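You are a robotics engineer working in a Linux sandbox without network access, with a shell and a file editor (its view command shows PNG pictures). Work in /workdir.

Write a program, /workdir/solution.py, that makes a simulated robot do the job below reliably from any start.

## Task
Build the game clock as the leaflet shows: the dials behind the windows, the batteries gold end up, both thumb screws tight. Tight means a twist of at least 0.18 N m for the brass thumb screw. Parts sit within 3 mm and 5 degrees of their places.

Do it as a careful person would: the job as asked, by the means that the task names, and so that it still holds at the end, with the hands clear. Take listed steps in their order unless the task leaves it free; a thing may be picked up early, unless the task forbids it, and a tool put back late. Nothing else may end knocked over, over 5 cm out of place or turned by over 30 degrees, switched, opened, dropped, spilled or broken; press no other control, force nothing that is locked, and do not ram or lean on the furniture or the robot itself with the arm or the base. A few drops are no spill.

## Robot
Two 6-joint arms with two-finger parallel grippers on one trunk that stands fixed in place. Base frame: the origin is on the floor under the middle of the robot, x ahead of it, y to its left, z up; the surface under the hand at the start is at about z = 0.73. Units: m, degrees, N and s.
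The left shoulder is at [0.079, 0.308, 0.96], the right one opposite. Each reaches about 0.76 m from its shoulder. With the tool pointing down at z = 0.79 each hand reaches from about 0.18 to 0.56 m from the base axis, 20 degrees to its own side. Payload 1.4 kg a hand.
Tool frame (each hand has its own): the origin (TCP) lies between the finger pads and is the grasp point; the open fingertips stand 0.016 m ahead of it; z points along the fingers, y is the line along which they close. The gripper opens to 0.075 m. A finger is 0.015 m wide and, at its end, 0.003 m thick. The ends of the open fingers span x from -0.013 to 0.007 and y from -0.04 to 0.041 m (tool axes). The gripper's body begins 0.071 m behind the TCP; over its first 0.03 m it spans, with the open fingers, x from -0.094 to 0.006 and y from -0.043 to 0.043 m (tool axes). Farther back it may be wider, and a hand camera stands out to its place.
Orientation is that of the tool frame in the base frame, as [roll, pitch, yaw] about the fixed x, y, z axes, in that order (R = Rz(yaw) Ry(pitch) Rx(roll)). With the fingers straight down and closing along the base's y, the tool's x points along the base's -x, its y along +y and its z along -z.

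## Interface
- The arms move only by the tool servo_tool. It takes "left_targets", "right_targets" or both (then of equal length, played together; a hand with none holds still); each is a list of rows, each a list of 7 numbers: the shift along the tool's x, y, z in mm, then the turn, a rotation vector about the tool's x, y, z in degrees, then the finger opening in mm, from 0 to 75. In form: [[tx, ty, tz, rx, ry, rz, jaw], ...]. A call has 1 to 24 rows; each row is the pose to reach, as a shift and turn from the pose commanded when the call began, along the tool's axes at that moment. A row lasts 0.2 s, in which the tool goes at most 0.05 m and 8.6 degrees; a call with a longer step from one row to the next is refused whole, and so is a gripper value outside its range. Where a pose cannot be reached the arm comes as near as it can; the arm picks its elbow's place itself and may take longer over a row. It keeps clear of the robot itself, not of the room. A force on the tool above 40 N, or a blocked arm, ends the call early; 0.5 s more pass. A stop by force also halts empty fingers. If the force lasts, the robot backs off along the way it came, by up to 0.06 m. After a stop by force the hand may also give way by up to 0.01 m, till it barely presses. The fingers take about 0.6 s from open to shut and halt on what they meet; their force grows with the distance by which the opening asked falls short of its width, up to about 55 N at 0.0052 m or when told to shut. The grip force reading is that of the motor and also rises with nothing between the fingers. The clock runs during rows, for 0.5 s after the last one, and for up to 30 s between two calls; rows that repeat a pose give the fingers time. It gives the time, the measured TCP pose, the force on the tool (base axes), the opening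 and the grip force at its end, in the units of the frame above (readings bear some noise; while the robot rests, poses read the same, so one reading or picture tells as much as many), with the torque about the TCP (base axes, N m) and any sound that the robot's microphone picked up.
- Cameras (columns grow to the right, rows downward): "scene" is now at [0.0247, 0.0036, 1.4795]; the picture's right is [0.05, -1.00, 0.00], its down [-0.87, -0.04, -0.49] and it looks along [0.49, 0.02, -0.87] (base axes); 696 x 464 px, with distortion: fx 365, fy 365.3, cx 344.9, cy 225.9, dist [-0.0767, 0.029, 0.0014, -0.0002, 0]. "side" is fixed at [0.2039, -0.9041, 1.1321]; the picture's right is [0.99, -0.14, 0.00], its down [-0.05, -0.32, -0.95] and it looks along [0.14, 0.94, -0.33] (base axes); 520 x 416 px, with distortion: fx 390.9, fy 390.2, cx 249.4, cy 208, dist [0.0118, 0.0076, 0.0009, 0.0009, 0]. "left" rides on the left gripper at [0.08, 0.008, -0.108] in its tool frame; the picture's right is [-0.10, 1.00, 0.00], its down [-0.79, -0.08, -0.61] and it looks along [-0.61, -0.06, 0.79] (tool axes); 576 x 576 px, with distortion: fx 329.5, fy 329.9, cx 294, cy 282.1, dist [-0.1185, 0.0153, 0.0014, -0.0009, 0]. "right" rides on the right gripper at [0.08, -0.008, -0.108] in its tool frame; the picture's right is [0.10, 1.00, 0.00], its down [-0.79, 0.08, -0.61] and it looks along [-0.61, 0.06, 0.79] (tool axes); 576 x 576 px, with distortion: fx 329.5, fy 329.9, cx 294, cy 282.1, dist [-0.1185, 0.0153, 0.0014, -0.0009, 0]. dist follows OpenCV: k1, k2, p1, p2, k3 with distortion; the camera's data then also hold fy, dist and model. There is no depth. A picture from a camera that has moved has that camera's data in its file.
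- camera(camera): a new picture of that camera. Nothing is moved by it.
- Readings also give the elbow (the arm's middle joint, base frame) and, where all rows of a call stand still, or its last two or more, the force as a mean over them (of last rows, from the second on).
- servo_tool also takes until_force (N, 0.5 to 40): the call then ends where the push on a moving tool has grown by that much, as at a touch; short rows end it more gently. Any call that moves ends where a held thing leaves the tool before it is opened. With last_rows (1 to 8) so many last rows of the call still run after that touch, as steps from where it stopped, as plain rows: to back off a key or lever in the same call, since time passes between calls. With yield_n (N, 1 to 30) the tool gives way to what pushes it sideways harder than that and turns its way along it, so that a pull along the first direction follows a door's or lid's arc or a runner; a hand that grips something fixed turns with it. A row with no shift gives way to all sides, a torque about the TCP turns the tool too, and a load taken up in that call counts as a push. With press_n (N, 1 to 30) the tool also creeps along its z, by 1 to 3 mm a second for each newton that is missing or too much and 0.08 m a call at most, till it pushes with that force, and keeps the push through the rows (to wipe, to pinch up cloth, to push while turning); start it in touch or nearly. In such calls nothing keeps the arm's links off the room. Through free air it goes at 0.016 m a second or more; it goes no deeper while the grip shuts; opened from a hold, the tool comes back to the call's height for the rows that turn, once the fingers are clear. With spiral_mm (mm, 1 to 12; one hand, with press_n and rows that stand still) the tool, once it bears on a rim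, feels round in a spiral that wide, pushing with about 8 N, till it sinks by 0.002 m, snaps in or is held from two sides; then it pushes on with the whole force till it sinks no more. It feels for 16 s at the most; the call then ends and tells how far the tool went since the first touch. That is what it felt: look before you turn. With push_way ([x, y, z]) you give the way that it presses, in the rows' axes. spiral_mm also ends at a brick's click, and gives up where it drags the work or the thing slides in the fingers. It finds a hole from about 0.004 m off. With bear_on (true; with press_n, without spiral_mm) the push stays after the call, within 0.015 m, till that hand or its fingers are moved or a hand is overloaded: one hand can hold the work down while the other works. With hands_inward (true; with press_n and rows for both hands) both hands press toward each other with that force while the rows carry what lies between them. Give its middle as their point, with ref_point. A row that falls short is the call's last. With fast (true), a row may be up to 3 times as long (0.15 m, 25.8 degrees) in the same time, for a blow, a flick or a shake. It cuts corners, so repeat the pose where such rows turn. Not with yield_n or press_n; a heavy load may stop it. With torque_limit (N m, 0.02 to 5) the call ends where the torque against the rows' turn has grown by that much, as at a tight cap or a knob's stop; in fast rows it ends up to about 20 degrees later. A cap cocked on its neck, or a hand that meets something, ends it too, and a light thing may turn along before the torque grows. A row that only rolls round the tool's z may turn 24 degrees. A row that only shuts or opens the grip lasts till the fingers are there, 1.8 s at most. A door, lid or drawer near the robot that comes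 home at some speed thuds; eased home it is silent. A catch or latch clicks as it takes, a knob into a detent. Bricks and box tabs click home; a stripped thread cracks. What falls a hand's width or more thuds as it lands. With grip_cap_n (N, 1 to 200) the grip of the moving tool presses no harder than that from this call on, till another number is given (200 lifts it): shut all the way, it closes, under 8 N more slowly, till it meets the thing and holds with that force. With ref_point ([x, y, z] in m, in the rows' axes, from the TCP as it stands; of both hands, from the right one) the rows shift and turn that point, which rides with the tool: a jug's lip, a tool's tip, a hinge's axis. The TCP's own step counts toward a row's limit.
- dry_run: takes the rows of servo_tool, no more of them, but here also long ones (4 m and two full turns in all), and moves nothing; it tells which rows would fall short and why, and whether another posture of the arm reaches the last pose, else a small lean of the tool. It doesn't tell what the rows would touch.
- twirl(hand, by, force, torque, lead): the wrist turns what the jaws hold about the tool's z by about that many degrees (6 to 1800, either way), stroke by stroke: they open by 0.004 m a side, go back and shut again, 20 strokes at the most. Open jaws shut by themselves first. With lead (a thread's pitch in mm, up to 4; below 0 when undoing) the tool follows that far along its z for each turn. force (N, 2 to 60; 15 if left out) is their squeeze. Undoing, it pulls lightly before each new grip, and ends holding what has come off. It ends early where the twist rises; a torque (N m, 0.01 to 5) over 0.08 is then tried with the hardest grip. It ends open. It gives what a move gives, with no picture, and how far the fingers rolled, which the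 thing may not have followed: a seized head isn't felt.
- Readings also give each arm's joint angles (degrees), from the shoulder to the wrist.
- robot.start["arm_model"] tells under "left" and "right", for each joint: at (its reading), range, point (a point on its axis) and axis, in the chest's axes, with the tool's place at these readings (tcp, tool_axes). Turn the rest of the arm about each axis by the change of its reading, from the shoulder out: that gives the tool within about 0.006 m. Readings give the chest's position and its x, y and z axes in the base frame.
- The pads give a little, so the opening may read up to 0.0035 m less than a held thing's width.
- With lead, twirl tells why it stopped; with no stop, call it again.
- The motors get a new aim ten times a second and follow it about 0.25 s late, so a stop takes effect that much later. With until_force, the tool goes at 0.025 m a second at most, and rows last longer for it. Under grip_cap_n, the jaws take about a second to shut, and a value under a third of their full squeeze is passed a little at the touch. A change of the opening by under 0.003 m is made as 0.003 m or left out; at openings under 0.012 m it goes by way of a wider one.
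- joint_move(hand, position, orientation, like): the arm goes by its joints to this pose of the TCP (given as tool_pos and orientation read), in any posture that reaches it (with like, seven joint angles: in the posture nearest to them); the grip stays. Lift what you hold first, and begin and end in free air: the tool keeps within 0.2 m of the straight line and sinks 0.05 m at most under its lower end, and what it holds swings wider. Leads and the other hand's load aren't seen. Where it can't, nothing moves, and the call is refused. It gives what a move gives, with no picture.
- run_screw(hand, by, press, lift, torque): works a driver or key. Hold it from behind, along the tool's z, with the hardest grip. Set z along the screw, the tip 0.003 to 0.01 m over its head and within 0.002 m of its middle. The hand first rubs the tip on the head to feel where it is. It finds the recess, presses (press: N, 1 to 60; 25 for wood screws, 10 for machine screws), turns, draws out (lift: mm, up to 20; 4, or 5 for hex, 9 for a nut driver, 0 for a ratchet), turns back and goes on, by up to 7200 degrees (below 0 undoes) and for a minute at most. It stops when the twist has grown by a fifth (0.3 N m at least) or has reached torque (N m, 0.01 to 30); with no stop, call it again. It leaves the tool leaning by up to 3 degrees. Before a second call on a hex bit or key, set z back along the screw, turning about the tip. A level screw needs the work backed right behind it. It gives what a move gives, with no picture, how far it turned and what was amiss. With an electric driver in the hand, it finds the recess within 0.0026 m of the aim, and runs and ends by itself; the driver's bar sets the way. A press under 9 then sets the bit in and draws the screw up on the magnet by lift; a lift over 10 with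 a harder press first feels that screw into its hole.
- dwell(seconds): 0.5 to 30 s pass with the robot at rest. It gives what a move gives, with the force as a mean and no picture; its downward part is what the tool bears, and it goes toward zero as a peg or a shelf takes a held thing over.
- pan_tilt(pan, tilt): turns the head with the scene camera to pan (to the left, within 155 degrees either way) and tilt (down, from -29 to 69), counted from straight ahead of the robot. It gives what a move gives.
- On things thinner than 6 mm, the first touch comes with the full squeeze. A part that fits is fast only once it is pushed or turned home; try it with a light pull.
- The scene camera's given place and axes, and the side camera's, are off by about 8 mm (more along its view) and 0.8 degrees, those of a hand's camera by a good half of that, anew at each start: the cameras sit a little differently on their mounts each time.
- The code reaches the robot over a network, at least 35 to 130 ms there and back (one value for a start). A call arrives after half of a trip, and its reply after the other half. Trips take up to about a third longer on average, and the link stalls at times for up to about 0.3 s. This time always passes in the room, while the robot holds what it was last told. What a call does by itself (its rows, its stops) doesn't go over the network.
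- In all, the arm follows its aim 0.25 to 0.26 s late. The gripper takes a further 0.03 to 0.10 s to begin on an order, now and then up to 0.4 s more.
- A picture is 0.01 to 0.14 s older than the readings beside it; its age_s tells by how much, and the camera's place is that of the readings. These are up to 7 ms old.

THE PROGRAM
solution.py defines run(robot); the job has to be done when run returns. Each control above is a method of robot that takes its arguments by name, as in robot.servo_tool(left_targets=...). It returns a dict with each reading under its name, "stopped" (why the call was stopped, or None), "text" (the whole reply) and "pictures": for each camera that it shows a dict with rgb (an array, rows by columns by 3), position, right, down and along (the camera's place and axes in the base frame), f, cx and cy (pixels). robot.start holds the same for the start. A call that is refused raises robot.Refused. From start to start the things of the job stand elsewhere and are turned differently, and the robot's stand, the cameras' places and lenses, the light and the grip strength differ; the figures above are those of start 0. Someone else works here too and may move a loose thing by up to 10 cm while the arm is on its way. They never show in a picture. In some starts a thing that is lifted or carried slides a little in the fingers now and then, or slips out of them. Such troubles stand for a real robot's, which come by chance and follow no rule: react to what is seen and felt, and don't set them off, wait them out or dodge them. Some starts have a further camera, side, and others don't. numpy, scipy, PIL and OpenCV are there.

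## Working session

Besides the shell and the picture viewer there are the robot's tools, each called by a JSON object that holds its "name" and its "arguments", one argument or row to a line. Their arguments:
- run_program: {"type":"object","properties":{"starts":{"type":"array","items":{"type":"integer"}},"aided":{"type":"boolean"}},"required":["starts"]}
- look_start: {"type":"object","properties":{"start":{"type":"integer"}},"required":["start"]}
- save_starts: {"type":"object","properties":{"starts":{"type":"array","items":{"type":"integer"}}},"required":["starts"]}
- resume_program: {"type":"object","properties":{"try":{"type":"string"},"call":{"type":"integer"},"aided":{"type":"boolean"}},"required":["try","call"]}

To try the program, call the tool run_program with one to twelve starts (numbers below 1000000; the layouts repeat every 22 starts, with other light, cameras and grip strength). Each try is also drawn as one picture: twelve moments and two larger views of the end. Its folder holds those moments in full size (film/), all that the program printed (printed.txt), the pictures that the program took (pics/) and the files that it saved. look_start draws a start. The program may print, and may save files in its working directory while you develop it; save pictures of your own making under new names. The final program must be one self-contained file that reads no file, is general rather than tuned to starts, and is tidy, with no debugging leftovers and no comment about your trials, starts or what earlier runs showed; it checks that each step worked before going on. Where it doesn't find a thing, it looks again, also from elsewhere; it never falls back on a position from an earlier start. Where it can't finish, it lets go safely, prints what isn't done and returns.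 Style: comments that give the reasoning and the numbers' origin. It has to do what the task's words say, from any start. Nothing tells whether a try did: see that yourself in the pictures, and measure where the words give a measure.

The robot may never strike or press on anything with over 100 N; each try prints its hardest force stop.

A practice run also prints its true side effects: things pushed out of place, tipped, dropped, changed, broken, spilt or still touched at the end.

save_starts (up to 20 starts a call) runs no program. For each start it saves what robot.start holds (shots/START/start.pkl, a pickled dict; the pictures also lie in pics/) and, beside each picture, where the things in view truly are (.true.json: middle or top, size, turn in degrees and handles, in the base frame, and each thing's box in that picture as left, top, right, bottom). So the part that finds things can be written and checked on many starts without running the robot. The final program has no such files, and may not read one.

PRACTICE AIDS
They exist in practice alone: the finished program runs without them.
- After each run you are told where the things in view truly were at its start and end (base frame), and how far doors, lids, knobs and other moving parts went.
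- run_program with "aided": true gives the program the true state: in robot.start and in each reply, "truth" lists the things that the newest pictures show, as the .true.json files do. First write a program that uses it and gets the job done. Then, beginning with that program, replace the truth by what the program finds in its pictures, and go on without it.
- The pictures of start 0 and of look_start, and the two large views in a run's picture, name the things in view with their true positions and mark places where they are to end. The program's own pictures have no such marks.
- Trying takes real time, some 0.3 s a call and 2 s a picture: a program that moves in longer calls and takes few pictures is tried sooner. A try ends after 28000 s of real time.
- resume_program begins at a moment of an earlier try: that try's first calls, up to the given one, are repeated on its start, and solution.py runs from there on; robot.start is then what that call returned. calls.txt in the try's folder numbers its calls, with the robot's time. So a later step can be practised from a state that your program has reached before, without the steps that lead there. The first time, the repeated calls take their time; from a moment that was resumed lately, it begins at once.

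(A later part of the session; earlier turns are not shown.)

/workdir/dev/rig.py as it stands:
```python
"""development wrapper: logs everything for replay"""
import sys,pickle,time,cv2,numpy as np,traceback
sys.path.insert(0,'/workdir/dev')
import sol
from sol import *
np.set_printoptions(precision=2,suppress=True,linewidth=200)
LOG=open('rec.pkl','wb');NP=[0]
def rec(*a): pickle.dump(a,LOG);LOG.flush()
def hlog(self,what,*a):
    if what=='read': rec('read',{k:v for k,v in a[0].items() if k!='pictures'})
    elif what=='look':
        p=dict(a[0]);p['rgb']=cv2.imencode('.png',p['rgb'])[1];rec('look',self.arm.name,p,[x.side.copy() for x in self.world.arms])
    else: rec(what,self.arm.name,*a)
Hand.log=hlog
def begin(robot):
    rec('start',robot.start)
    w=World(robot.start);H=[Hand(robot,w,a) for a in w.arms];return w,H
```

```bash
cd /workdir; ls; wc -l src/*.py dev/*.py; cat build.py; cat solution.py
```

```text
build.py
dev
pics
runs
shots
solution.py
src
start0
v
    23 src/00_head.py
    75 src/10_geometry.py
    56 src/20_kinematics.py
   126 src/30_shapes.py
    65 src/35_parts.py
   266 src/40_vision.py
   113 src/45_arm.py
   281 src/50_world.py
    38 src/55_ground.py
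   229 src/60_motion.py
    87 src/65_looking.py
    87 dev/edge0.py
    11 dev/fake.py
    37 dev/geo0.py
    27 dev/kin0.py
    20 dev/lay_all.py
    13 dev/layouts.py
    17 dev/rig.py
    53 dev/rp.py
     8 dev/sh2.py
    13 dev/sheet.py
  1379 dev/sol.py
    15 dev/t1.py
    15 dev/t10.py
    18 dev/t11.py
    16 dev/t12.py
     7 dev/t13.py
    29 dev/t2.py
    19 dev/t20.py
     9 dev/t21.py
    14 dev/t22.py
    13 dev/t23.py
     4 dev/t24.py
    23 dev/t25.py
    14 dev/t3.py
    21 dev/t4.py
    34 dev/t5.py
    22 dev/t6.py
    19 dev/t7.py
    14 dev/t8.py
    25 dev/t9.py
    55 dev/x.py
  3410 total
import glob,sys,re
final=len(sys.argv)>1 and sys.argv[1]=='final'
parts=[]
for f in sorted(glob.glob('/workdir/src/*.py')):
    s=open(f).read()
    if final: s=''.join(l for l in s.splitlines(True) if not l.rstrip().endswith('# DEV'))
    parts.append(s.strip('\n')+'\n')
s=re.sub(r'\n{4,}','\n\n\n','\n\n'.join(parts))
if final: open('/workdir/solution.py','w').write(s)
else: open('/workdir/dev/sol.py','w').write(s)
import os; os.environ['OMP_NUM_THREADS']='1'; os.environ['OPENBLAS_NUM_THREADS']='1'
import sys; sys.path.insert(0,'/workdir/dev')
from rig import *
def run(robot):
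    t0=time.time()
    w,H=begin(robot); sc=Scout(w,H)
    for h in H: h.look()
    for k in range(4):
        h=H[k%2]; H[1-k%2].park(); h.grip([.075,.075,0,0][k])
        for i in range(4):
            g=sc.sweep(h); print(k,'gain %.1f'%g,len(w.things),'t %.0f cpu %.0f sim %.0f'%(time.time()-t0,time.process_time(),h.reply['time_s']),h.arm.gauged)
    for t in list(w.things):
        h=min(H,key=lambda h:norm(h.arm.base[:2,3]-t.middle()[:2])); H[1-H.index(h)].park()
        for i in range(3):
            if t in w.things:
                try: sc.inspect(h,t,.14)
                except Trouble as e: print(e)
    print('t %.0f cpu %.0f sim %.0f'%(time.time()-t0,time.process_time(),h.reply['time_s']))
```

```bash
cd /workdir; cat src/00_head.py src/10_geometry.py src/20_kinematics.py src/30_shapes.py src/35_parts.py
```

```text
"""Build the game clock with two soft arms and their hand cameras.

The arms' readings are degrees off and their joints stick, so nothing is done blind:

* every part has a solid model that is fitted to the edges in the hand cameras' pictures;
* one Kalman filter holds the poses of all parts together with the errors of both arms;
* grips and paths are searched against those models;
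* a part is put into its hole by light, measured pecks, and is looked at afterwards.

Lengths are in metres and angles in radians, except in the part drawings (mm).
"""
import cv2
import numpy as np
from scipy.spatial.transform import Rotation

MM = 1e-3
DEG = np.pi / 180
TABLE = 0.73  # height of the table top, as the task gives it
X, Y, Z = np.eye(3)


class Trouble(Exception):
    """A step did not work; the caller looks again and tries anew."""
# ------------------------------------------------------------------------------- geometry
# A pose is a 4 x 4 matrix; a small motion is (shift, rotation vector). Most take stacks.

def turn(vector):
    vector = np.asarray(vector, float)
    return Rotation.from_rotvec(vector.reshape(-1, 3)).as_matrix().reshape(vector.shape + (3,))


def about(axis, angle):
    return turn(np.multiply.outer(angle, axis))


def pose(R=np.eye(3), p=(0, 0, 0)):
    T = np.zeros(np.broadcast_shapes(np.shape(R)[:-2], np.shape(p)[:-1]) + (4, 4))
    T[..., :3, :3], T[..., :3, 3], T[..., 3, 3] = R, p, 1
    return T


def shifted(T, shift):
    return pose(T[..., :3, :3], T[..., :3, 3] + shift)


def inv(T):
    R = np.swapaxes(T[..., :3, :3], -1, -2)
    return pose(R, -(R @ T[..., :3, 3:])[..., 0])


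def apply(T, points):
    """Points (n, 3) under one pose or under each of a stack; one point (3,) likewise."""
    points = np.asarray(points, float)
    if points.ndim == 1:
        return T[..., :3, :3] @ points + T[..., :3, 3]
    return points @ np.swapaxes(T[..., :3, :3], -1, -2) + T[..., None, :3, 3]


def nudge(motion):
    return pose(turn(motion[..., 3:]), motion[..., :3])


def gap(A, B):
    """The motion in A's axes that leads from A to B."""
    D = inv(A) @ B
    return np.concatenate([D[..., :3, 3], Rotation.from_matrix(D[..., :3, :3]).as_rotvec()], -1)


def adjoint(T):
    """Carries a small motion from the axes of T into those of its parent."""
    R = T[:3, :3]
    return np.block([[R, np.cross(T[:3, 3], R.T).T], [np.zeros((3, 3)), R]])


def norm(v):
    return np.sqrt(np.sum(np.square(v), -1))


def unit(v):
    return v / (norm(v)[..., None] + 1e-12)


def angle_between(a, b):
    return np.arctan2(norm(np.cross(a, b)), np.sum(np.multiply(a, b), -1))


def swing(a, b):
    """The least rotation that takes direction a to direction b."""
    return about(unit(np.cross(a, b)), angle_between(a, b))


def spread(shift, rotation):
    """Covariance of a small motion from standard deviations in mm and degrees."""
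    return np.diag(np.r_[np.broadcast_to(shift, 3) * MM, np.broadcast_to(rotation, 3) * DEG] ** 2)


def grid(*axes):
    return np.stack(np.meshgrid(*axes, indexing="ij"), -1).reshape(-1, len(axes))
# ----------------------------------------------------------------------------- kinematics
# The chain of robot.start["arm_model"], restated with zero angles where the upper arm stands
# upright, the forearm level and the fingers point down.

UPPER_ARM, FOREARM, WRIST_DROP = 0.264, np.array([0.245, 0, 0.06]), 0.074
JOINTS = (((0, 0, 0), Z), ((0.02, 0, 0), Y), (UPPER_ARM * Z, Y), (FOREARM, Y),
          (-WRIST_DROP * Z, X), ((0, 0, 0), Z))
FLANGE = pose(np.diag([-1.0, 1, -1]), (-0.044, 0, -0.1663))
LOW = np.array([-148, -88, -88, -178, -88, -118]) * DEG
HIGH = np.array([173, 118, 85, -2, 88, 118]) * DEG


def chain(base, q):
    """The frames of the six joints and of the tool, for joint angles (..., 6)."""
    frames = [base]
    for j, (offset, axis) in enumerate(JOINTS):
        frames.append(frames[-1] @ pose(about(axis, q[..., j]), offset))
    return frames[1:] + [frames[-1] @ FLANGE]


def solve(base, tool):
    """Joint angles (elbow up) for tool poses; NaN where the arm is too short."""
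    wrist = inv(base) @ tool @ inv(FLANGE)
    p = wrist[..., :3, 3]
    q1 = np.arctan2(p[..., 1], p[..., 0])
    R = about(Z, -q1) @ wrist[..., :3, :3]
    pitch = np.arctan2(R[..., 0, 2], R[..., 2, 2])
    out = np.hypot(p[..., 0], p[..., 1]) - JOINTS[1][0][0] + WRIST_DROP * np.sin(pitch)
    up = p[..., 2] + WRIST_DROP * np.cos(pitch)
    fore = norm(FOREARM)
    cosine = (out ** 2 + up ** 2 - UPPER_ARM ** 2 - fore ** 2) / (2 * UPPER_ARM * fore)
    bend = np.arccos(np.where(np.abs(cosine) <= 1, cosine, np.nan))
    q2 = np.arctan2(out, up) - np.arctan2(fore * np.sin(bend), UPPER_ARM + fore * np.cos(bend))
    q3 = bend - np.arctan2(FOREARM[0], FOREARM[2])
    return np.stack([q1, q2, q3, pitch - q2 - q3, -np.arcsin(np.clip(R[..., 1, 2], -1, 1)),
                     np.arctan2(R[..., 1, 0], R[..., 1, 1])], -1)


def jacobian(frames):
    """Motion of the tool per joint, as (velocity of the base origin, spin) in base axes."""
    axes = np.stack([F[..., :3, :3] @ axis for F, (_, axis) in zip(frames, JOINTS)], -2)
    points = np.stack([F[..., :3, 3] for F in frames[:6]], -2)
    return np.swapaxes(np.concatenate([np.cross(points, axes), axes], -1), -1, -2)


def levers(frames, point, force):
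    """The torque on each joint of a force that acts at a point."""
    return np.einsum("...ij,...i->...j", jacobian(frames),
                     np.concatenate([np.broadcast_to(force, point.shape), np.cross(point, force)], -1))


def room(q):
    """How far the joints are from their limits; the elbow's limit is the stretched arm."""
    stretch = q[..., 2] + np.arctan2(FOREARM[0], FOREARM[2])
    least = np.minimum(np.minimum(q - LOW, HIGH - q).min(-1), stretch - 12 * DEG)
    return np.nan_to_num(least, nan=-1.0)
# --------------------------------------------------------------------------------- shapes

# Colours as a white-balanced hand camera shows them when the table's green reads 85.
PAINT = {"table": (37, 85, 85), "wood": (72, 40, 23), "pine": (170, 155, 120),
         "brass": (125, 98, 18), "orange": (145, 58, 17), "red": (135, 30, 30),
         "blue": (9, 29, 80), "dark": (24, 25, 28), "white": (178, 180, 180),
         "hole": (5, 5, 5), "steel": (45, 62, 62), "glass": (62, 102, 108)}
COLOURS = list(PAINT)
UNSEEN = len(COLOURS)  # the label of pixels that tell nothing


def box(colour, x, y, z, solid=True):
    span = np.sort([x, y, z], 1) * MM
    return span.mean(1), np.diff(span)[:, 0] / 2, (0, 1, 2), False, COLOURS.index(colour), solid


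def rod(colour, radius, span, at=(0, 0), axis=2, solid=True):
    """A cylinder along z or y. Its numbers are kept in an order that puts the axis last."""
    return (np.r_[at, np.mean(span)] * MM, np.array([radius, radius, np.ptp(span) / 2]) * MM,
            (0, 1, 2) if axis == 2 else (0, 2, 1), True, COLOURS.index(colour), solid)


def disc(colour, radius, level, at=(0, 0), axis=2):
    """A hole or a ring, drawn as a film on the face that lies at this level."""
    return rod(colour, radius, (level - 0.1, level + 0.1), at, axis, solid=False)


class Shape:
    """A union of boxes and cylinders."""

    def __init__(self, pieces):
        self.centre, self.half, self.order, self.round, self.colour, self.solid = map(
            np.array, zip(*pieces))
        self.back = np.argsort(self.order, 1)
        every = np.arange(len(pieces))
        self.corners = np.stack([self.place(every, c) for c in grid(*[(-1, 1)] * 3)], 1)
        self.low, self.high = self.corners.min((0, 1)), self.corners.max((0, 1))
        self.middle, self.radius = (self.low + self.high) / 2, norm(self.high - self.low) / 2
        self.skin, self.normal, self.tint, self.area = self.surface(self.radius / 9)
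        self.body = self.surface(max(self.radius / 7, 3 * MM), rims=True)[0]

    def place(self, piece, u):
        """Points of pieces, from coordinates that run from -1 to 1 across each."""
        return np.take_along_axis(self.centre[piece] + self.half[piece] * u, self.back[piece], -1)

    def surface(self, step, rims=False):
        """Points on the outside, with their normals, colours and the area each stands for."""
        piece, spots, normals, areas = [], [], [], []
        for i, half in enumerate(self.half):
            counts = np.maximum(np.round(2 * half / step), 1).astype(int)
            ticks = [np.linspace(-1, 1, n + 1) if rims else (np.arange(n) + 0.5) * 2 / n - 1
                     for n in counts]
            cell = 2 * half / counts
            faces = []
            for k in (2,) if self.round[i] else range(3):
                for side in (-1, 1):
                    u = grid(*ticks[:k], [side], *ticks[k + 1:])
                    u = u[norm(u[:, :2]) <= 1] if self.round[i] else u
                    faces.append((u, np.eye(3)[k] * side + 0 * u, cell.prod() / cell[k]))
            if self.round[i]:
                n = max(8, 3 * counts[0])
                a, z = grid(np.arange(n) * 2 * np.pi / n, ticks[2]).T
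                u = np.c_[np.cos(a), np.sin(a), z]
                faces.append((u, u * (1, 1, 0), 2 * np.pi * half[0] / n * cell[2]))
            for u, normal, area in faces:
                piece += [i] * len(u)
                areas += [area] * len(u)
                spots.append(u)
                normals.append(normal[:, self.back[i]])
        piece, normals = np.array(piece), np.vstack(normals)
        points = self.place(piece, np.vstack(spots))
        outside = self.distances(points + normals * 0.02 * MM).min(-1) > 0
        outside &= self.solid[piece] | (not rims)
        return points[outside], normals[outside], self.colour[piece][outside], np.array(areas)[outside]

    def distances(self, points, pieces=slice(None)):
        """Signed distance of points from each piece (a lower bound near its edges)."""
        half, rods = self.half[pieces], self.round[pieces]
        d = np.abs(points[..., self.order[pieces]] - self.centre[pieces])
        d[..., rods, 0] = d[..., rods, 1] = np.hypot(d[..., rods, 0], d[..., rods, 1])
        d -= half
        d[..., rods, 1] = -1
        return norm(np.maximum(d, 0)) + np.minimum(d.max(-1), 0)

    def distance(self, points):
        return self.distances(points, self.solid).min(-1)

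    def cast(self, eye, rays):
        """Where rays first meet the shape: their length, the colour and the kind of face."""
        start = (eye[self.order] - self.centre).astype(np.float32)
        way = rays.astype(np.float32)[:, self.order] + np.float32(1e-9)
        middle, across = -start / way, self.half.astype(np.float32) / np.abs(way)
        near, far = middle - across, middle + across
        r = self.round
        a = np.sum(way[:, r, :2] ** 2, -1)
        middle = -np.sum(way[:, r, :2] * start[r, :2], -1) / a
        miss = (way[:, r, 0] * start[r, 1] - way[:, r, 1] * start[r, 0]) ** 2 / a
        across = np.sqrt(np.maximum(self.half[r, 0] ** 2 - miss, 0) / a)
        near[:, r, :2], far[:, r, :2] = (middle - across)[..., None], (middle + across)[..., None]
        length = near.max(-1)
        length[(length >= far.min(-1)) | (length <= 0)] = np.inf
        every, first = np.arange(len(rays)), length.argmin(1)
        return length[every, first], self.colour[first], self.order[first, near[every, first].argmax(-1)]

    def edges(self, eye, step):
        """Points along all edges and outlines: their piece, place in it and direction."""
        piece, spots, ways = [], [], []
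        for i, half in enumerate(self.half):
            ticks = [(np.arange(n) + 0.5) * 2 / max(n, 1) - 1
                     for n in np.round(2 * half / step).astype(int)]
            if self.round[i]:
                n = max(10, int(2 * np.pi * half[0] / step))
                a, z = grid(np.arange(n) * 2 * np.pi / n, (-1, 1)).T
                rims = np.c_[np.cos(a), np.sin(a), z], np.c_[-np.sin(a), np.cos(a), 0 * z]
                x, y, _ = eye[self.order[i]] - self.centre[i]
                graze = np.arccos(min(1, half[0] / np.hypot(x, y)))
                a, z = grid(np.arctan2(y, x) + np.array([-graze, graze]), ticks[2]).T
                lines = [rims, (np.c_[np.cos(a), np.sin(a), z], Z)]
            else:
                lines = [(grid(*[ticks[k] if j == k else (-1, 1) for j in range(3)]), np.eye(3)[k])
                         for k in range(3)]
            for u, way in lines:
                piece += [i] * len(u)
                spots.append(u)
                ways.append((way + 0 * u)[:, self.back[i]])
        return np.array(piece), np.vstack(spots), np.vstack(ways)
# ---------------------------------------------------------------------------------- parts
# Drawings in mm, measured in close pictures. Each part stands upright on z = 0, with x along
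# it; windows and dials face -y.

def both(make):
    return make(-1) + make(1)


def plunger(colour):
    return [rod(colour, 12, (28, 40)), rod("steel", 4, (0, 28))]


DRAWINGS = {
    "case": [box("wood", (-82, 82), (-36, -30), (1.5, 104)), box("wood", (-82, 82), (30, 36), (1.5, 104)),
             box("dark", (-82, 82), (-30, 30), (2, 15)), box("dark", (-82, 82), (5, 30), (15, 74)),
             box("dark", (-6, 6), (-25, 30), (15, 90)), rod("steel", 2, (90, 100))]
    + both(lambda s: [box("wood", (s * 82, s * 108), (-36, 36), (1.5, 104)),
                      box("dark", (-6, 6), (s * 7, s * 10), (90, 95)),
                      disc("brass", 5.6, 104, (s * 95, 0)), disc("hole", 2.8, 104.1, (s * 95, 0)),
                      disc("hole", 7.5, 74, (s * 43, 19.5)),
                      disc("brass", 29, -36, (s * 43, 47), 1), disc("dark", 26, -36.1, (s * 43, 47), 1)]),
    "pane": [box("glass", (-81, 81), (-1.5, 1.5), (0, 86))],
    "movement": [box("dark", (-32, 32), (-14.8, 15), (0, 64)), box("white", (-32, 32), (-15, -14.8), (0, 64)),
                 box("red", (-7.5, 7.5), (5, 15), (64, 76))],
    "battery": [rod("blue", 7, (0, 42)), rod("brass", 7, (42, 49)), rod("white", 2.7, (49, 50))],
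    "rocker": [box("orange", (-55, 55), (-6, 6), (0, 8)), disc("hole", 2.4, 8), disc("hole", 2.4, 0)],
    "top": [box("wood", (-108, 108), (-36, 36), (0, 8)), box("brass", (-16, 16), (-7, 7), (8, 29))]
    + both(lambda s: [rod("brass", 8, (8, 16), (s * 43, 0)), disc("hole", 4.4, 16, (s * 43, 0)),
                      disc("hole", 3.4, 8, (s * 95, 0))]),
    "black plunger": plunger("dark"),
    "white plunger": plunger("white"),
    "screw": [rod("brass", 12, (19, 31)), rod("brass", 7, (15, 19)), rod("steel", 3, (0, 15))],
    "holder": [box("pine", (-80, 80), (-25, 25), (0, 22))],
    "rocker rest": [box("pine", (-50, 50), (-20, 20), (0, 5))]
    + both(lambda s: [box("pine", (s * 36, s * 44), (-20, 20), (5, 12))]),
    "pane holder": [box("pine", (-95, 95), (-25, 25), (0, 20))],
}
SHAPES = {kind: Shape(pieces) for kind, pieces in DRAWINGS.items()}
ROUND = ("battery", "black plunger", "white plunger", "screw")

# The colour by which each kind is first noticed, large and sure kinds before small ones.
SIGNS = {"wood": ("case", "top"), "pine": ("pane holder", "holder", "rocker rest"),
         "red": ("movement",), "orange": ("rocker",), "blue": ("battery",), "brass": ("screw",),
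         "white": ("white plunger",), "dark": ("black plunger",)}

# How things can lie: turned about their x and y by so many degrees. A screw or a plunger on
# its side leans on its head's rim and on its tip.
LIES = {"movement": ((0, 0), (90, 0), (-90, 0), (0, 90), (0, -90)),
        "battery": ((0, 0), (90, 0)), "rocker": ((0, 0), (90, 0)),
        "black plunger": ((0, 0), (74, 0), (180, 0)), "white plunger": ((0, 0), (74, 0), (180, 0)),
        "screw": ((66, 0), (90, 0), (180, 0))}


def resting(kind, lie):
    """The pose of a part that lies so on z = 0, with its middle over the origin."""
    shape, R = SHAPES[kind], about(Y, lie[1] * DEG) @ about(X, lie[0] * DEG)
    lowest = (shape.body @ R[2]).min() if any(lie) else 0
    return pose(R, -(R @ shape.middle) * (1, 1, 0) - lowest * Z)


RESTING = {kind: [resting(kind, lie) for lie in LIES.get(kind, [(0, 0)])] for kind in SHAPES}

# The least and the most that a blob of such a colour covers (square mm).
SIZES = {"wood": (3000, 90000), "pine": (1200, 50000), "red": (40, 900), "orange": (300, 4000),
         "blue": (30, 1800), "brass": (120, 1600), "white": (180, 1800), "dark": (180, 1800)}
```

```bash
cd /workdir; cat src/40_vision.py src/45_arm.py
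```

```text
# --------------------------------------------------------------------------------- vision

# Edges are sought in these mixtures of R, G and B; brightness counts little, since shadows
# change it too.
MIX = np.array([[1, -0.5, -0.5], [0, 0.87, -0.87], [0.2, 0.2, 0.2]], np.float32)
PAINT_MIX = np.array(list(PAINT.values())) @ MIX.T

# Typical looks of each colour in light, in shade and (brass) when it mirrors the table:
# log(R / G), log(B / G) and log(G / the table's G), each channel raised by 8 against noise.
LOOKS = {"table": ((-0.75, 0, 0), (-0.5, 0, 0.3), (-0.75, -0.03, -0.7), (-0.38, 0, 0.3)),
         "wood": ((0.5, -0.5, -0.6), (0.33, -0.3, -0.3), (0.5, -0.35, -1.3), (0.25, -0.3, -1.0)),
         "pine": ((0.08, -0.25, 0.6), (0.05, -0.35, -0.1), (0.05, -0.18, 0.7)),
         "brass": ((0.25, -1.2, 0.2), (0.2, -0.7, 0.5), (0.1, -1.2, -0.6), (-0.25, -0.9, -0.8)),
         "orange": ((0.75, -1.0, -0.2), (0.62, -0.55, 0.1)),
         "red": ((1.25, -0.05, -0.7), (0.8, 0, -0.2)),
         "blue": ((-0.8, 0.8, -0.8), (-0.6, 0.5, -1.1)),
         "dark": ((0, 0.05, -0.9), (0, 0, -1.7), (-0.25, 0, -1.3), (-0.05, 0.03, -0.25)),
         "white": ((0, 0, 0.8), (-0.08, 0, 0.45))}


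def colour_table():
    """The nearest look for each cell of a grid over the three logarithms (16 steps a unit)."""
    names = [COLOURS.index(name) for name, looks in LOOKS.items() for _ in looks]
    cells = grid(*[np.arange(-40, 40, dtype=np.float32) / 16] * 3)
    far = [norm((cells - look) * (1, 1, 0.3)).astype(np.float32) for look in sum(LOOKS.values(), ())]
    return np.array(names, np.uint8)[np.argmin(far, 0)].reshape(80, 80, 80)


def agreement():
    """What a label (column) says for a surface of a colour (row): 1 for it, below 0 against."""
    table = np.full((len(COLOURS), UNSEEN + 1), -1.0, np.float32)
    table[:, COLOURS.index("table")], table[:, UNSEEN] = -1.5, 0
    np.fill_diagonal(table, 1)
    for colour, label, value in (("wood", "dark", 0), ("wood", "orange", 0.3), ("wood", "pine", -0.3),
                                 ("pine", "white", 0.3), ("white", "pine", 0), ("orange", "wood", 0),
                                 ("brass", "wood", 0), ("brass", "pine", 0), ("brass", "dark", 0),
                                 ("blue", "dark", 0), ("dark", "wood", -0.3), ("dark", "table", -0.5),
                                 ("hole", "dark", 1), ("hole", "wood", 0)):
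        table[COLOURS.index(colour), COLOURS.index(label)] = value
    table[[COLOURS.index("steel"), COLOURS.index("glass")]] = 0
    return table


LABELS, AGREE = colour_table(), agreement()


class Lens:
    def __init__(self, picture):
        self.f = np.array([picture["f"], picture["fy"]])
        self.centre = np.array([picture["cx"], picture["cy"]])
        self.dist = np.array(picture["dist"], float)
        self.size = np.array(picture["rgb"].shape[1::-1])

    def project(self, points):
        """Pixels of points in the camera's axes; those behind it land far outside."""
        depth = np.maximum(points[..., 2], 5 * MM)
        x, y = points[..., 0] / depth, points[..., 1] / depth
        k1, k2, p1, p2, k3 = self.dist
        r = np.minimum(x * x + y * y, 4)
        gain = 1 + r * (k1 + r * (k2 + r * k3))
        seen = np.stack([x * gain + 2 * p1 * x * y + p2 * (r + 2 * x * x),
                         y * gain + 2 * p2 * x * y + p1 * (r + 2 * y * y)], -1)
        return np.where(depth[..., None] > 5 * MM, np.clip(seen, -3, 3), -3) * self.f + self.centre

    def rays(self, pixels):
        K = np.array([[self.f[0], 0, self.centre[0]], [0, self.f[1], self.centre[1]], Z])
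        flat = cv2.undistortPointsIter(np.asarray(pixels, float).reshape(-1, 1, 2), K, self.dist,
                                       None, None, (cv2.TERM_CRITERIA_COUNT, 15, 0))
        return np.c_[flat[:, 0], np.ones(len(flat))]


def lookup(image, pixels):
    """An image's values at pixels; its border stands for everything outside."""
    u = np.clip(pixels[..., 0] + 0.5, 0, image.shape[1] - 1).astype(int)
    v = np.clip(pixels[..., 1] + 0.5, 0, image.shape[0] - 1).astype(int)
    return image[v, u]


def cast(scene, rays):
    """Casts camera rays at (shape, pose) pairs; what they miss is taken for table."""
    depth, colour, face = np.full(len(rays), 9.0), np.zeros(len(rays), int), np.zeros(len(rays), int)
    ways = unit(rays)
    for shape, T in scene:
        middle = apply(T, shape.middle)
        near = np.flatnonzero(norm(middle - ways * (ways @ middle)[:, None]) < shape.radius)
        if len(near):
            found = shape.cast(inv(T)[:3, 3], rays[near] @ T[:3, :3])
            first = found[0] < depth[near]
            depth[near[first]], colour[near[first]], face[near[first]] = (a[first] for a in found)
    return depth, colour, face


class View:
    """One picture, with its colours sorted out and the robot's own hand masked."""

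    def __init__(self, picture, lens, exposure):
        self.lens = lens
        rgb = cv2.GaussianBlur(picture["rgb"].astype(np.float32), (0, 0), 0.7)
        # The grey gripper body fills the bottom middle of every picture: the white reference.
        height, width = rgb.shape[:2]
        grey = rgb[-height // 10:, 2 * width // 5:3 * width // 5].mean((0, 1))
        rgb *= grey[1] / grey
        log = np.log(rgb + 8)
        red, blue = log[..., 0] - log[..., 1], log[..., 2] - log[..., 1]
        teal = rgb[::4, ::4, 1][(red[::4, ::4] < -0.45) & (np.abs(blue[::4, ::4]) < 0.2)]
        self.exposure = float(np.median(teal)) if len(teal) > 800 else exposure
        self.features = rgb @ MIX.T * np.float32(PAINT["table"][1] / self.exposure)
        cells = (np.clip(a * 16 + 40.5, 0, 79).astype(np.uint8)
                 for a in (red, blue, log[..., 1] - np.float32(np.log(self.exposure + 8))))
        self.colours = LABELS[tuple(cells)]
        self.labels = self.colours

    def hide(self, mask):
        self.labels = np.where(mask, np.uint8(UNSEEN), self.colours)

    def marks(self, shape, T, others):
        """The edges of a shape at pose T that should show, among the other things.

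        Returns points on them, the direction across each and the step of colour that way. A
        crease within one colour has a step of unknown sign.
        """
        pixel = norm(apply(T, shape.middle)) / self.lens.f[0]
        piece, spot, way = shape.edges(inv(T)[:3, 3], pixel * np.clip(shape.radius / pixel / 25, 3, 8))
        points = shape.place(piece, spot)
        seen = apply(T, points)
        keep = np.flatnonzero(lookup(self.labels, self.lens.project(seen)) != UNSEEN)
        seen = seen[keep]
        across = unit(np.cross(seen, way[keep] @ T[:3, :3].T))
        ray, aside = seen / seen[:, 2:], across * 1.3 / self.lens.f[0]
        found = cast([(shape, T)] + others, np.vstack([ray, ray - aside, ray + aside]))
        depth, colour, face = (a.reshape(3, -1) for a in found)
        plain = colour[1] == colour[2]
        shows = ~plain | (face[1] != face[2]) | (np.abs(depth[1] - depth[2]) > 8 * MM)
        shows &= depth[0] > seen[:, 2] - 0.6 * MM
        step = PAINT_MIX[colour[2]] - PAINT_MIX[colour[1]] * ~plain[:, None]
        keep = keep[shows]
        self.dev = piece[keep], spot[keep]  # DEV
        return points[keep], across[shows] @ T[:3, :3], step[shows], plain[shows]

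    def slopes(self, T, points, across):
        """Where marks fall, their normals there, and how far a small motion moves them."""
        seen = apply(T, points)
        pixels = self.lens.project(seen)
        by_axis = (self.lens.project(seen[:, None] + T[:3, :3].T * 1e-5) - pixels[:, None]) / 1e-5
        along = np.einsum("nk,nkp->np", np.cross(across, seen @ T[:3, :3]), by_axis)
        normals = unit(along[:, ::-1] * (1, -1))
        normals *= np.sign(np.einsum("nk,nkp,np->n", across, by_axis, normals))[:, None]
        slope = np.einsum("nkp,np->nk", by_axis, normals)
        return pixels, normals, np.c_[slope, np.cross(points, slope)]

    def crossings(self, pixels, normals, step, plain, reach):
        """Edges of the right colour step along each normal: offsets and strengths (0 to 1)."""
        offsets = np.arange(-reach - 1.5, reach + 1.6, 0.5)
        profile = 0
        for aside in (-1.2, 0, 1.2):
            at = (pixels + aside * normals[:, ::-1] * (1, -1))[:, None] + offsets[:, None] * normals[:, None]
            profile = profile + cv2.remap(self.features, at.astype(np.float32), None, cv2.INTER_LINEAR,
                                          borderMode=cv2.BORDER_REPLICATE) / 3
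        rise = np.einsum("nsk,nk->ns", profile[:, 4:] - profile[:, :-4], unit(step))
        rise[plain] = np.abs(rise[plain])
        before, here, after = rise[:, :-2], rise[:, 1:-1], rise[:, 2:]
        # Steps under 2 are grain; a third of the expected step counts in full.
        full = np.clip(norm(step) / 3, 6, 18)[:, None]
        strength = np.clip((here - 2) / full, 0, 1) * (here >= before) * (here > after)
        fine = 0.25 * np.clip((before - after) / np.minimum(before - 2 * here + after, -1e-6), -1, 1)
        return offsets[3:-3] + fine, strength

    def search(self, T, marks, prior, rng):
        """The motion within the prior that lays the most marks on edges (cross-entropy search)."""
        points, across, step, plain = (m[::len(m) // 200 + 1] for m in marks)
        pixels, normals, J = self.slopes(T, points, across)
        doubt = np.sqrt(np.einsum("ni,ij,nj->n", J, prior, J).mean())
        if doubt < 0.6:
            return np.zeros(6)
        reach = int(min(3.5 * doubt + 2, 45))
        strength = self.crossings(pixels, normals, step, plain, reach)[1] * np.where(plain, 0.4, 1)[:, None]
        root = np.linalg.cholesky(prior)
        J, mean, scatter = J @ root, np.zeros(6), np.eye(6) * 1.5
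        for _ in range(6):
            blur = max(0.35 * np.sqrt(np.einsum("ni,ij,nj->n", J, scatter, J).mean()), 0.7)
            bell = np.exp(-0.5 * (np.arange(-int(6 * blur), int(6 * blur) + 1) / (2 * blur)) ** 2)
            near = np.minimum(cv2.filter2D(strength, -1, bell[None], borderType=cv2.BORDER_CONSTANT), 1)
            tries = np.vstack([mean, rng.multivariate_normal(mean, scatter, 400)])
            column = np.clip((tries @ J.T + reach) * 2 + 0.5, 0, near.shape[1] - 1).astype(int)
            score = 60 * near[np.arange(len(J)), column].mean(1) - 0.5 * norm(tries) ** 2
            best = tries[np.argsort(-score)[:24]]
            mean, scatter = best[:8].mean(0), np.cov(best.T) + 0.05 * scatter
        return root @ mean

    def align(self, marker, T, prior, rng):
        """Fits a pose near T (with this covariance) to the edges that marker(pose) names.

        Returns the motion from T, the edges' information on it (matrix, vector) and the share
        of the clear edges that were found; None if too little of the thing shows.
        """
        marks = marker(T)
        if len(marks[0]) < 10:
            return None
        motion = self.search(T, marks, prior, rng)
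        if motion.any():
            marks = marker(T @ nudge(motion))
        points, across, step, plain = marks
        clear = ~plain & (norm(step) > 25)
        if clear.sum() < 8:
            return None
        stiffness = np.linalg.inv(prior)
        for reach, soft in ((4, 1.5), (3, 1.0), (2, 0.7), (2, 0.5), (2, 0.5)):
            pixels, normals, J = self.slopes(T @ nudge(motion), points, across)
            offsets, strength = self.crossings(pixels, normals, step, plain, reach)
            pick = np.arange(len(J)), (strength * np.exp(-(offsets / reach) ** 2)).argmax(1)
            offsets, strength = offsets[pick], strength[pick]
            # A mark is good to 0.7 px. Beyond 60 marks, more of them share the same errors.
            weight = strength * np.where(plain, 0.4, 1) / (1 + (offsets / soft) ** 2)
            weight /= 0.7 ** 2 * max(1, weight.sum() / 60)
            matrix = J.T @ (J * weight[:, None])
            vector = J.T @ (weight * offsets) + matrix @ motion
            motion = np.linalg.solve(matrix + stiffness, vector)
        self.fit = pixels, normals, offsets, strength, marks  # DEV
        return motion, matrix, vector, np.mean(((strength > 0.3) & (np.abs(offsets) < 1.2))[clear])

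    def match(self, shape, T, labels):
        """The area (px) of a shape at poses T whose colours agree with the labels, less that
        of the colours that don't. Only faces turned away are taken as hidden."""
        seen = apply(T, shape.skin)
        facing = np.maximum(-np.sum(seen * (shape.normal @ np.swapaxes(T[..., :3, :3], -1, -2)), -1), 0)
        area = shape.area * facing * self.lens.f.prod() / norm(seen) ** 3
        return np.sum(area * AGREE[shape.tint, lookup(labels, self.lens.project(seen))], -1)

    def outline(self, shape, T, margin):
        """A mask of all that a shape covers, grown by a margin (px)."""
        mask = np.zeros(self.labels.shape, np.uint8)
        seen = apply(T, shape.body)
        if seen[:, 2].max() > 0.02:
            hull = cv2.convexHull(self.lens.project(seen[seen[:, 2] > 0.02]).round().astype(np.int32))
            cv2.fillConvexPoly(mask, hull, 1)
            cv2.polylines(mask, [hull], True, 1, 2 * margin + 1)
        return mask > 0

    def check(self, shape, T, others):
        """How well the colours agree on a shape's visible part (up to 1), and that part's share."""
        seen = apply(T, shape.skin)
        facing = np.maximum(-np.sum(seen * (shape.normal @ T[:3, :3].T), -1), 0)
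        rays = seen / np.maximum(seen[:, 2:], 5 * MM)
        area = shape.area * facing / norm(seen) * (cast([(shape, T)], rays)[0] > seen[:, 2] - MM)
        area *= AGREE[shape.tint].any(1)
        label = lookup(self.labels, self.lens.project(seen))
        shows = area * (label != UNSEEN) * (cast(others, rays)[0] > seen[:, 2] - MM)
        return shows @ AGREE[shape.tint, label] / (shows.sum() + 1e-12), shows.sum() / (area.sum() + 1e-12)

    def guess(self, kind, rest, blob, labels, camera, rng):
        """The place and turn on the table at which a kind, lying so, best explains a blob."""
        shape = SHAPES[kind]
        sign = next(COLOURS.index(colour) for colour, kinds in SIGNS.items() if kind in kinds)
        key = apply(rest, shape.skin[shape.tint == sign].mean(0))
        way = camera[:3, :3] @ self.lens.rays(blob.mean(0))[0]
        spot = camera[:3, 3] + way * (TABLE + key[2] - camera[2, 3]) / min(way[2], -0.05)
        size = np.r_[[0.25 * shape.skin[shape.tint == sign].std(0).max() + 2 * MM] * 2, 0.2]
        count = 24 if kind in ROUND and abs(rest[2, 2]) > 0.99 else 96
        tries = np.c_[spot[:2] + rng.normal(0, 2 * size[0], (count, 2)), np.arange(count) * 2 * np.pi / count]
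        for shrink in (1.2, 0.7, 0.4, 0.2, 0):
            poses = pose(about(Z, tries[:, 2]), np.c_[tries[:, :2], np.full(len(tries), TABLE)])
            poses = poses @ shifted(rest, -key * (1, 1, 0))
            score = self.match(shape, inv(camera) @ poses, labels)
            best = tries[np.argsort(-score)[:count // 12]]
            tries = np.vstack([best, np.repeat(best, 7, 0) + rng.normal(0, size * shrink, (7 * len(best), 3))])
        return score.max(), poses[score.argmax()]
# ------------------------------------------------------------------------ model of an arm

# A finger in the tool frame (mm), measured with the other hand's camera. At each z: the x of
# its slanted far edge and its thickness; the edge near the camera runs straight along z.
FINGER = np.array([(16, -6, 2.5), (0, -18, 4.5), (-12, -27, 7), (-35, -44, 14.5), (-59, -62, 25),
                   (-75, -85, 25)]) * MM
FINGER_NEAR = 6.5 * MM


def finger(z):
    return (np.interp(-z, -FINGER[:, 0], FINGER[:, k]) for k in (1, 2))


class Arm:
    """Where an arm truly is, from its readings and from the errors found so far.

    The errors come in six groups of six. For each joint: a fixed offset, sag in proportion
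    to the hand's lever, play that falls to the side of the last motion, and a drift that
    takes up the rest and is forgotten as the arm moves on. Then the small displacements of
    the arm's base and of the camera on its mount.
    """
    DOUBT = np.r_[np.array([0.8, 0.8, 0.8, 2, 2, 2, 0.01, 0.3, 0.3, 0.3, 0.3, 0.1,
                            0.15, 0.05, 0.05, 0.08, 0.1, 0.1, 0.08, 0.08, 0.08, 0.1, 0.1, 0.1]) * DEG,
                  np.sqrt(np.diag(spread(1, (0.15, 0.15, 0.01)))), np.sqrt(np.diag(spread(5, 0.5)))]

    def __init__(self, name, slot, start):
        self.name, self.slots = name, slice(slot, slot + 36)
        points = np.add(start["arm_model"][name]["point"], start["chest position"])
        self.base = pose(p=np.round((*points[0, :2], points[1, 2]), 3))
        self.errors, self.side, self.q = np.zeros((6, 6)), np.zeros(6), None
        self.read(start)
        picture = start["pictures"][name]
        axes = Rotation.from_matrix(np.c_[picture["right"], picture["down"], picture["along"]])
        self.mount = inv(chain(self.base, self.q)[-1]) @ pose(axes.as_matrix(), picture["position"])
        self.lens, self.exposure, self.gauged = Lens(picture), PAINT["table"][1], []

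    def read(self, reply):
        """Takes the motors' angles from the tool's pose, which is given more finely than they."""
        R = Rotation.from_euler("xyz", reply[self.name + "_orientation"], degrees=True).as_matrix()
        q = solve(self.base, pose(R, reply[self.name + "_tool_pos"]))
        if np.isnan(q).any():
            mirror = -1 if self.name == "left" else 1
            q = (np.delete(reply[self.name + "_joint angles"], 2) - (0, 0, 90, 90, 90, 0)) * DEG
            q *= (mirror, 1, 1, 1, -mirror, -mirror)
        self.q, self.width = q, max(reply[self.name + "_width"], 0)

    def lever(self, q):
        frames = chain(self.base, q)
        return levers(frames, apply(frames[-1], (-0.04, 0, -0.1)), -Z / 0.3)

    def bend(self, q, side):
        offset, sag, play, drift = self.errors[:4]
        return offset + sag * self.lever(q) + play * side + drift

    def frames(self, q=None, side=0):
        """The true frames at these motor angles, or as the arm stands."""
        if q is None:
            q, side = self.q, self.side
        return chain(self.base @ nudge(self.errors[4]), q + self.bend(q, side))

    def tool(self, q=None, side=0):
        return self.frames(q, side)[-1]

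    def angles(self, tool, side=0):
        """The motor angles that bring the tool to these true poses."""
        q = solve(self.base @ nudge(self.errors[4]), tool)
        known = np.nan_to_num(q)
        return q - self.bend(known - self.errors[0], side)

    def eye(self):
        return self.mount @ nudge(self.errors[5])

    def camera(self):
        return self.tool() @ self.eye()

    def sway(self, camera=False):
        """The motion of the tool or the camera, in base axes, for each of the errors."""
        J = jacobian(self.frames())
        return np.hstack([J, J * self.lever(self.q), J * self.side, J, adjoint(self.base),
                          adjoint(self.camera()) * camera])

    def mask(self, width, margin):
        """The pixels that the hand covers; below the fingers' roots nothing is of use."""
        mask = np.zeros(self.lens.size[::-1], np.uint8)
        for side in (-1, 1):
            rings = [[(x, side * (width / 2 + y), z) for x in (far, FINGER_NEAR) for y in (0, thick)]
                     for z, far, thick in FINGER[:5]]
            rings = self.lens.project(apply(inv(self.eye()), np.array(rings))).round().astype(np.int32)
            for pair in zip(rings, rings[1:]):
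                hull = cv2.convexHull(np.vstack(pair))
                cv2.fillConvexPoly(mask, hull, 1)
                cv2.polylines(mask, [hull], True, 1, 2 * margin + 1)
        root = self.lens.project(apply(inv(self.eye()), (FINGER_NEAR, 0, FINGER[4, 0])))
        mask[int(root[1]) - 15:] = mask[:3] = mask[:, :3] = mask[:, -3:] = 1
        return mask > 0

    def finger_marks(self, T):
        """The outline of the fingertips, as marks for View.align; T is the tool in the camera."""
        z = np.linspace(14, -10, 13) * MM
        far, thick = finger(z)
        points, across = [], []
        for side in (-1, 1):
            outer = np.c_[0 * z + FINGER_NEAR, side * (self.width / 2 + thick), z]
            inner = np.c_[far, 0 * z + side * self.width / 2, z]
            tip = np.array([FINGER_NEAR, side * (self.width / 2 + FINGER[0, 2] / 2), FINGER[0, 0]])
            lines = [(outer, side * Y), (tip + np.outer(np.linspace(-0.4, 0.4, 5), Y * MM), Z)]
            for line, outward in lines + [(inner, -side * Y)] * (self.width > 0.03):
                way = unit(np.cross(line - inv(T)[:3, 3], np.gradient(line, axis=0)))
                points.append(line)
                across.append(way * np.sign(way @ outward)[:, None])
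        points = np.vstack(points)
        step = PAINT_MIX[COLOURS.index("table")] - PAINT_MIX[COLOURS.index("dark")]
        return points, np.vstack(across), step + 0 * points, np.zeros(len(points), bool)
```

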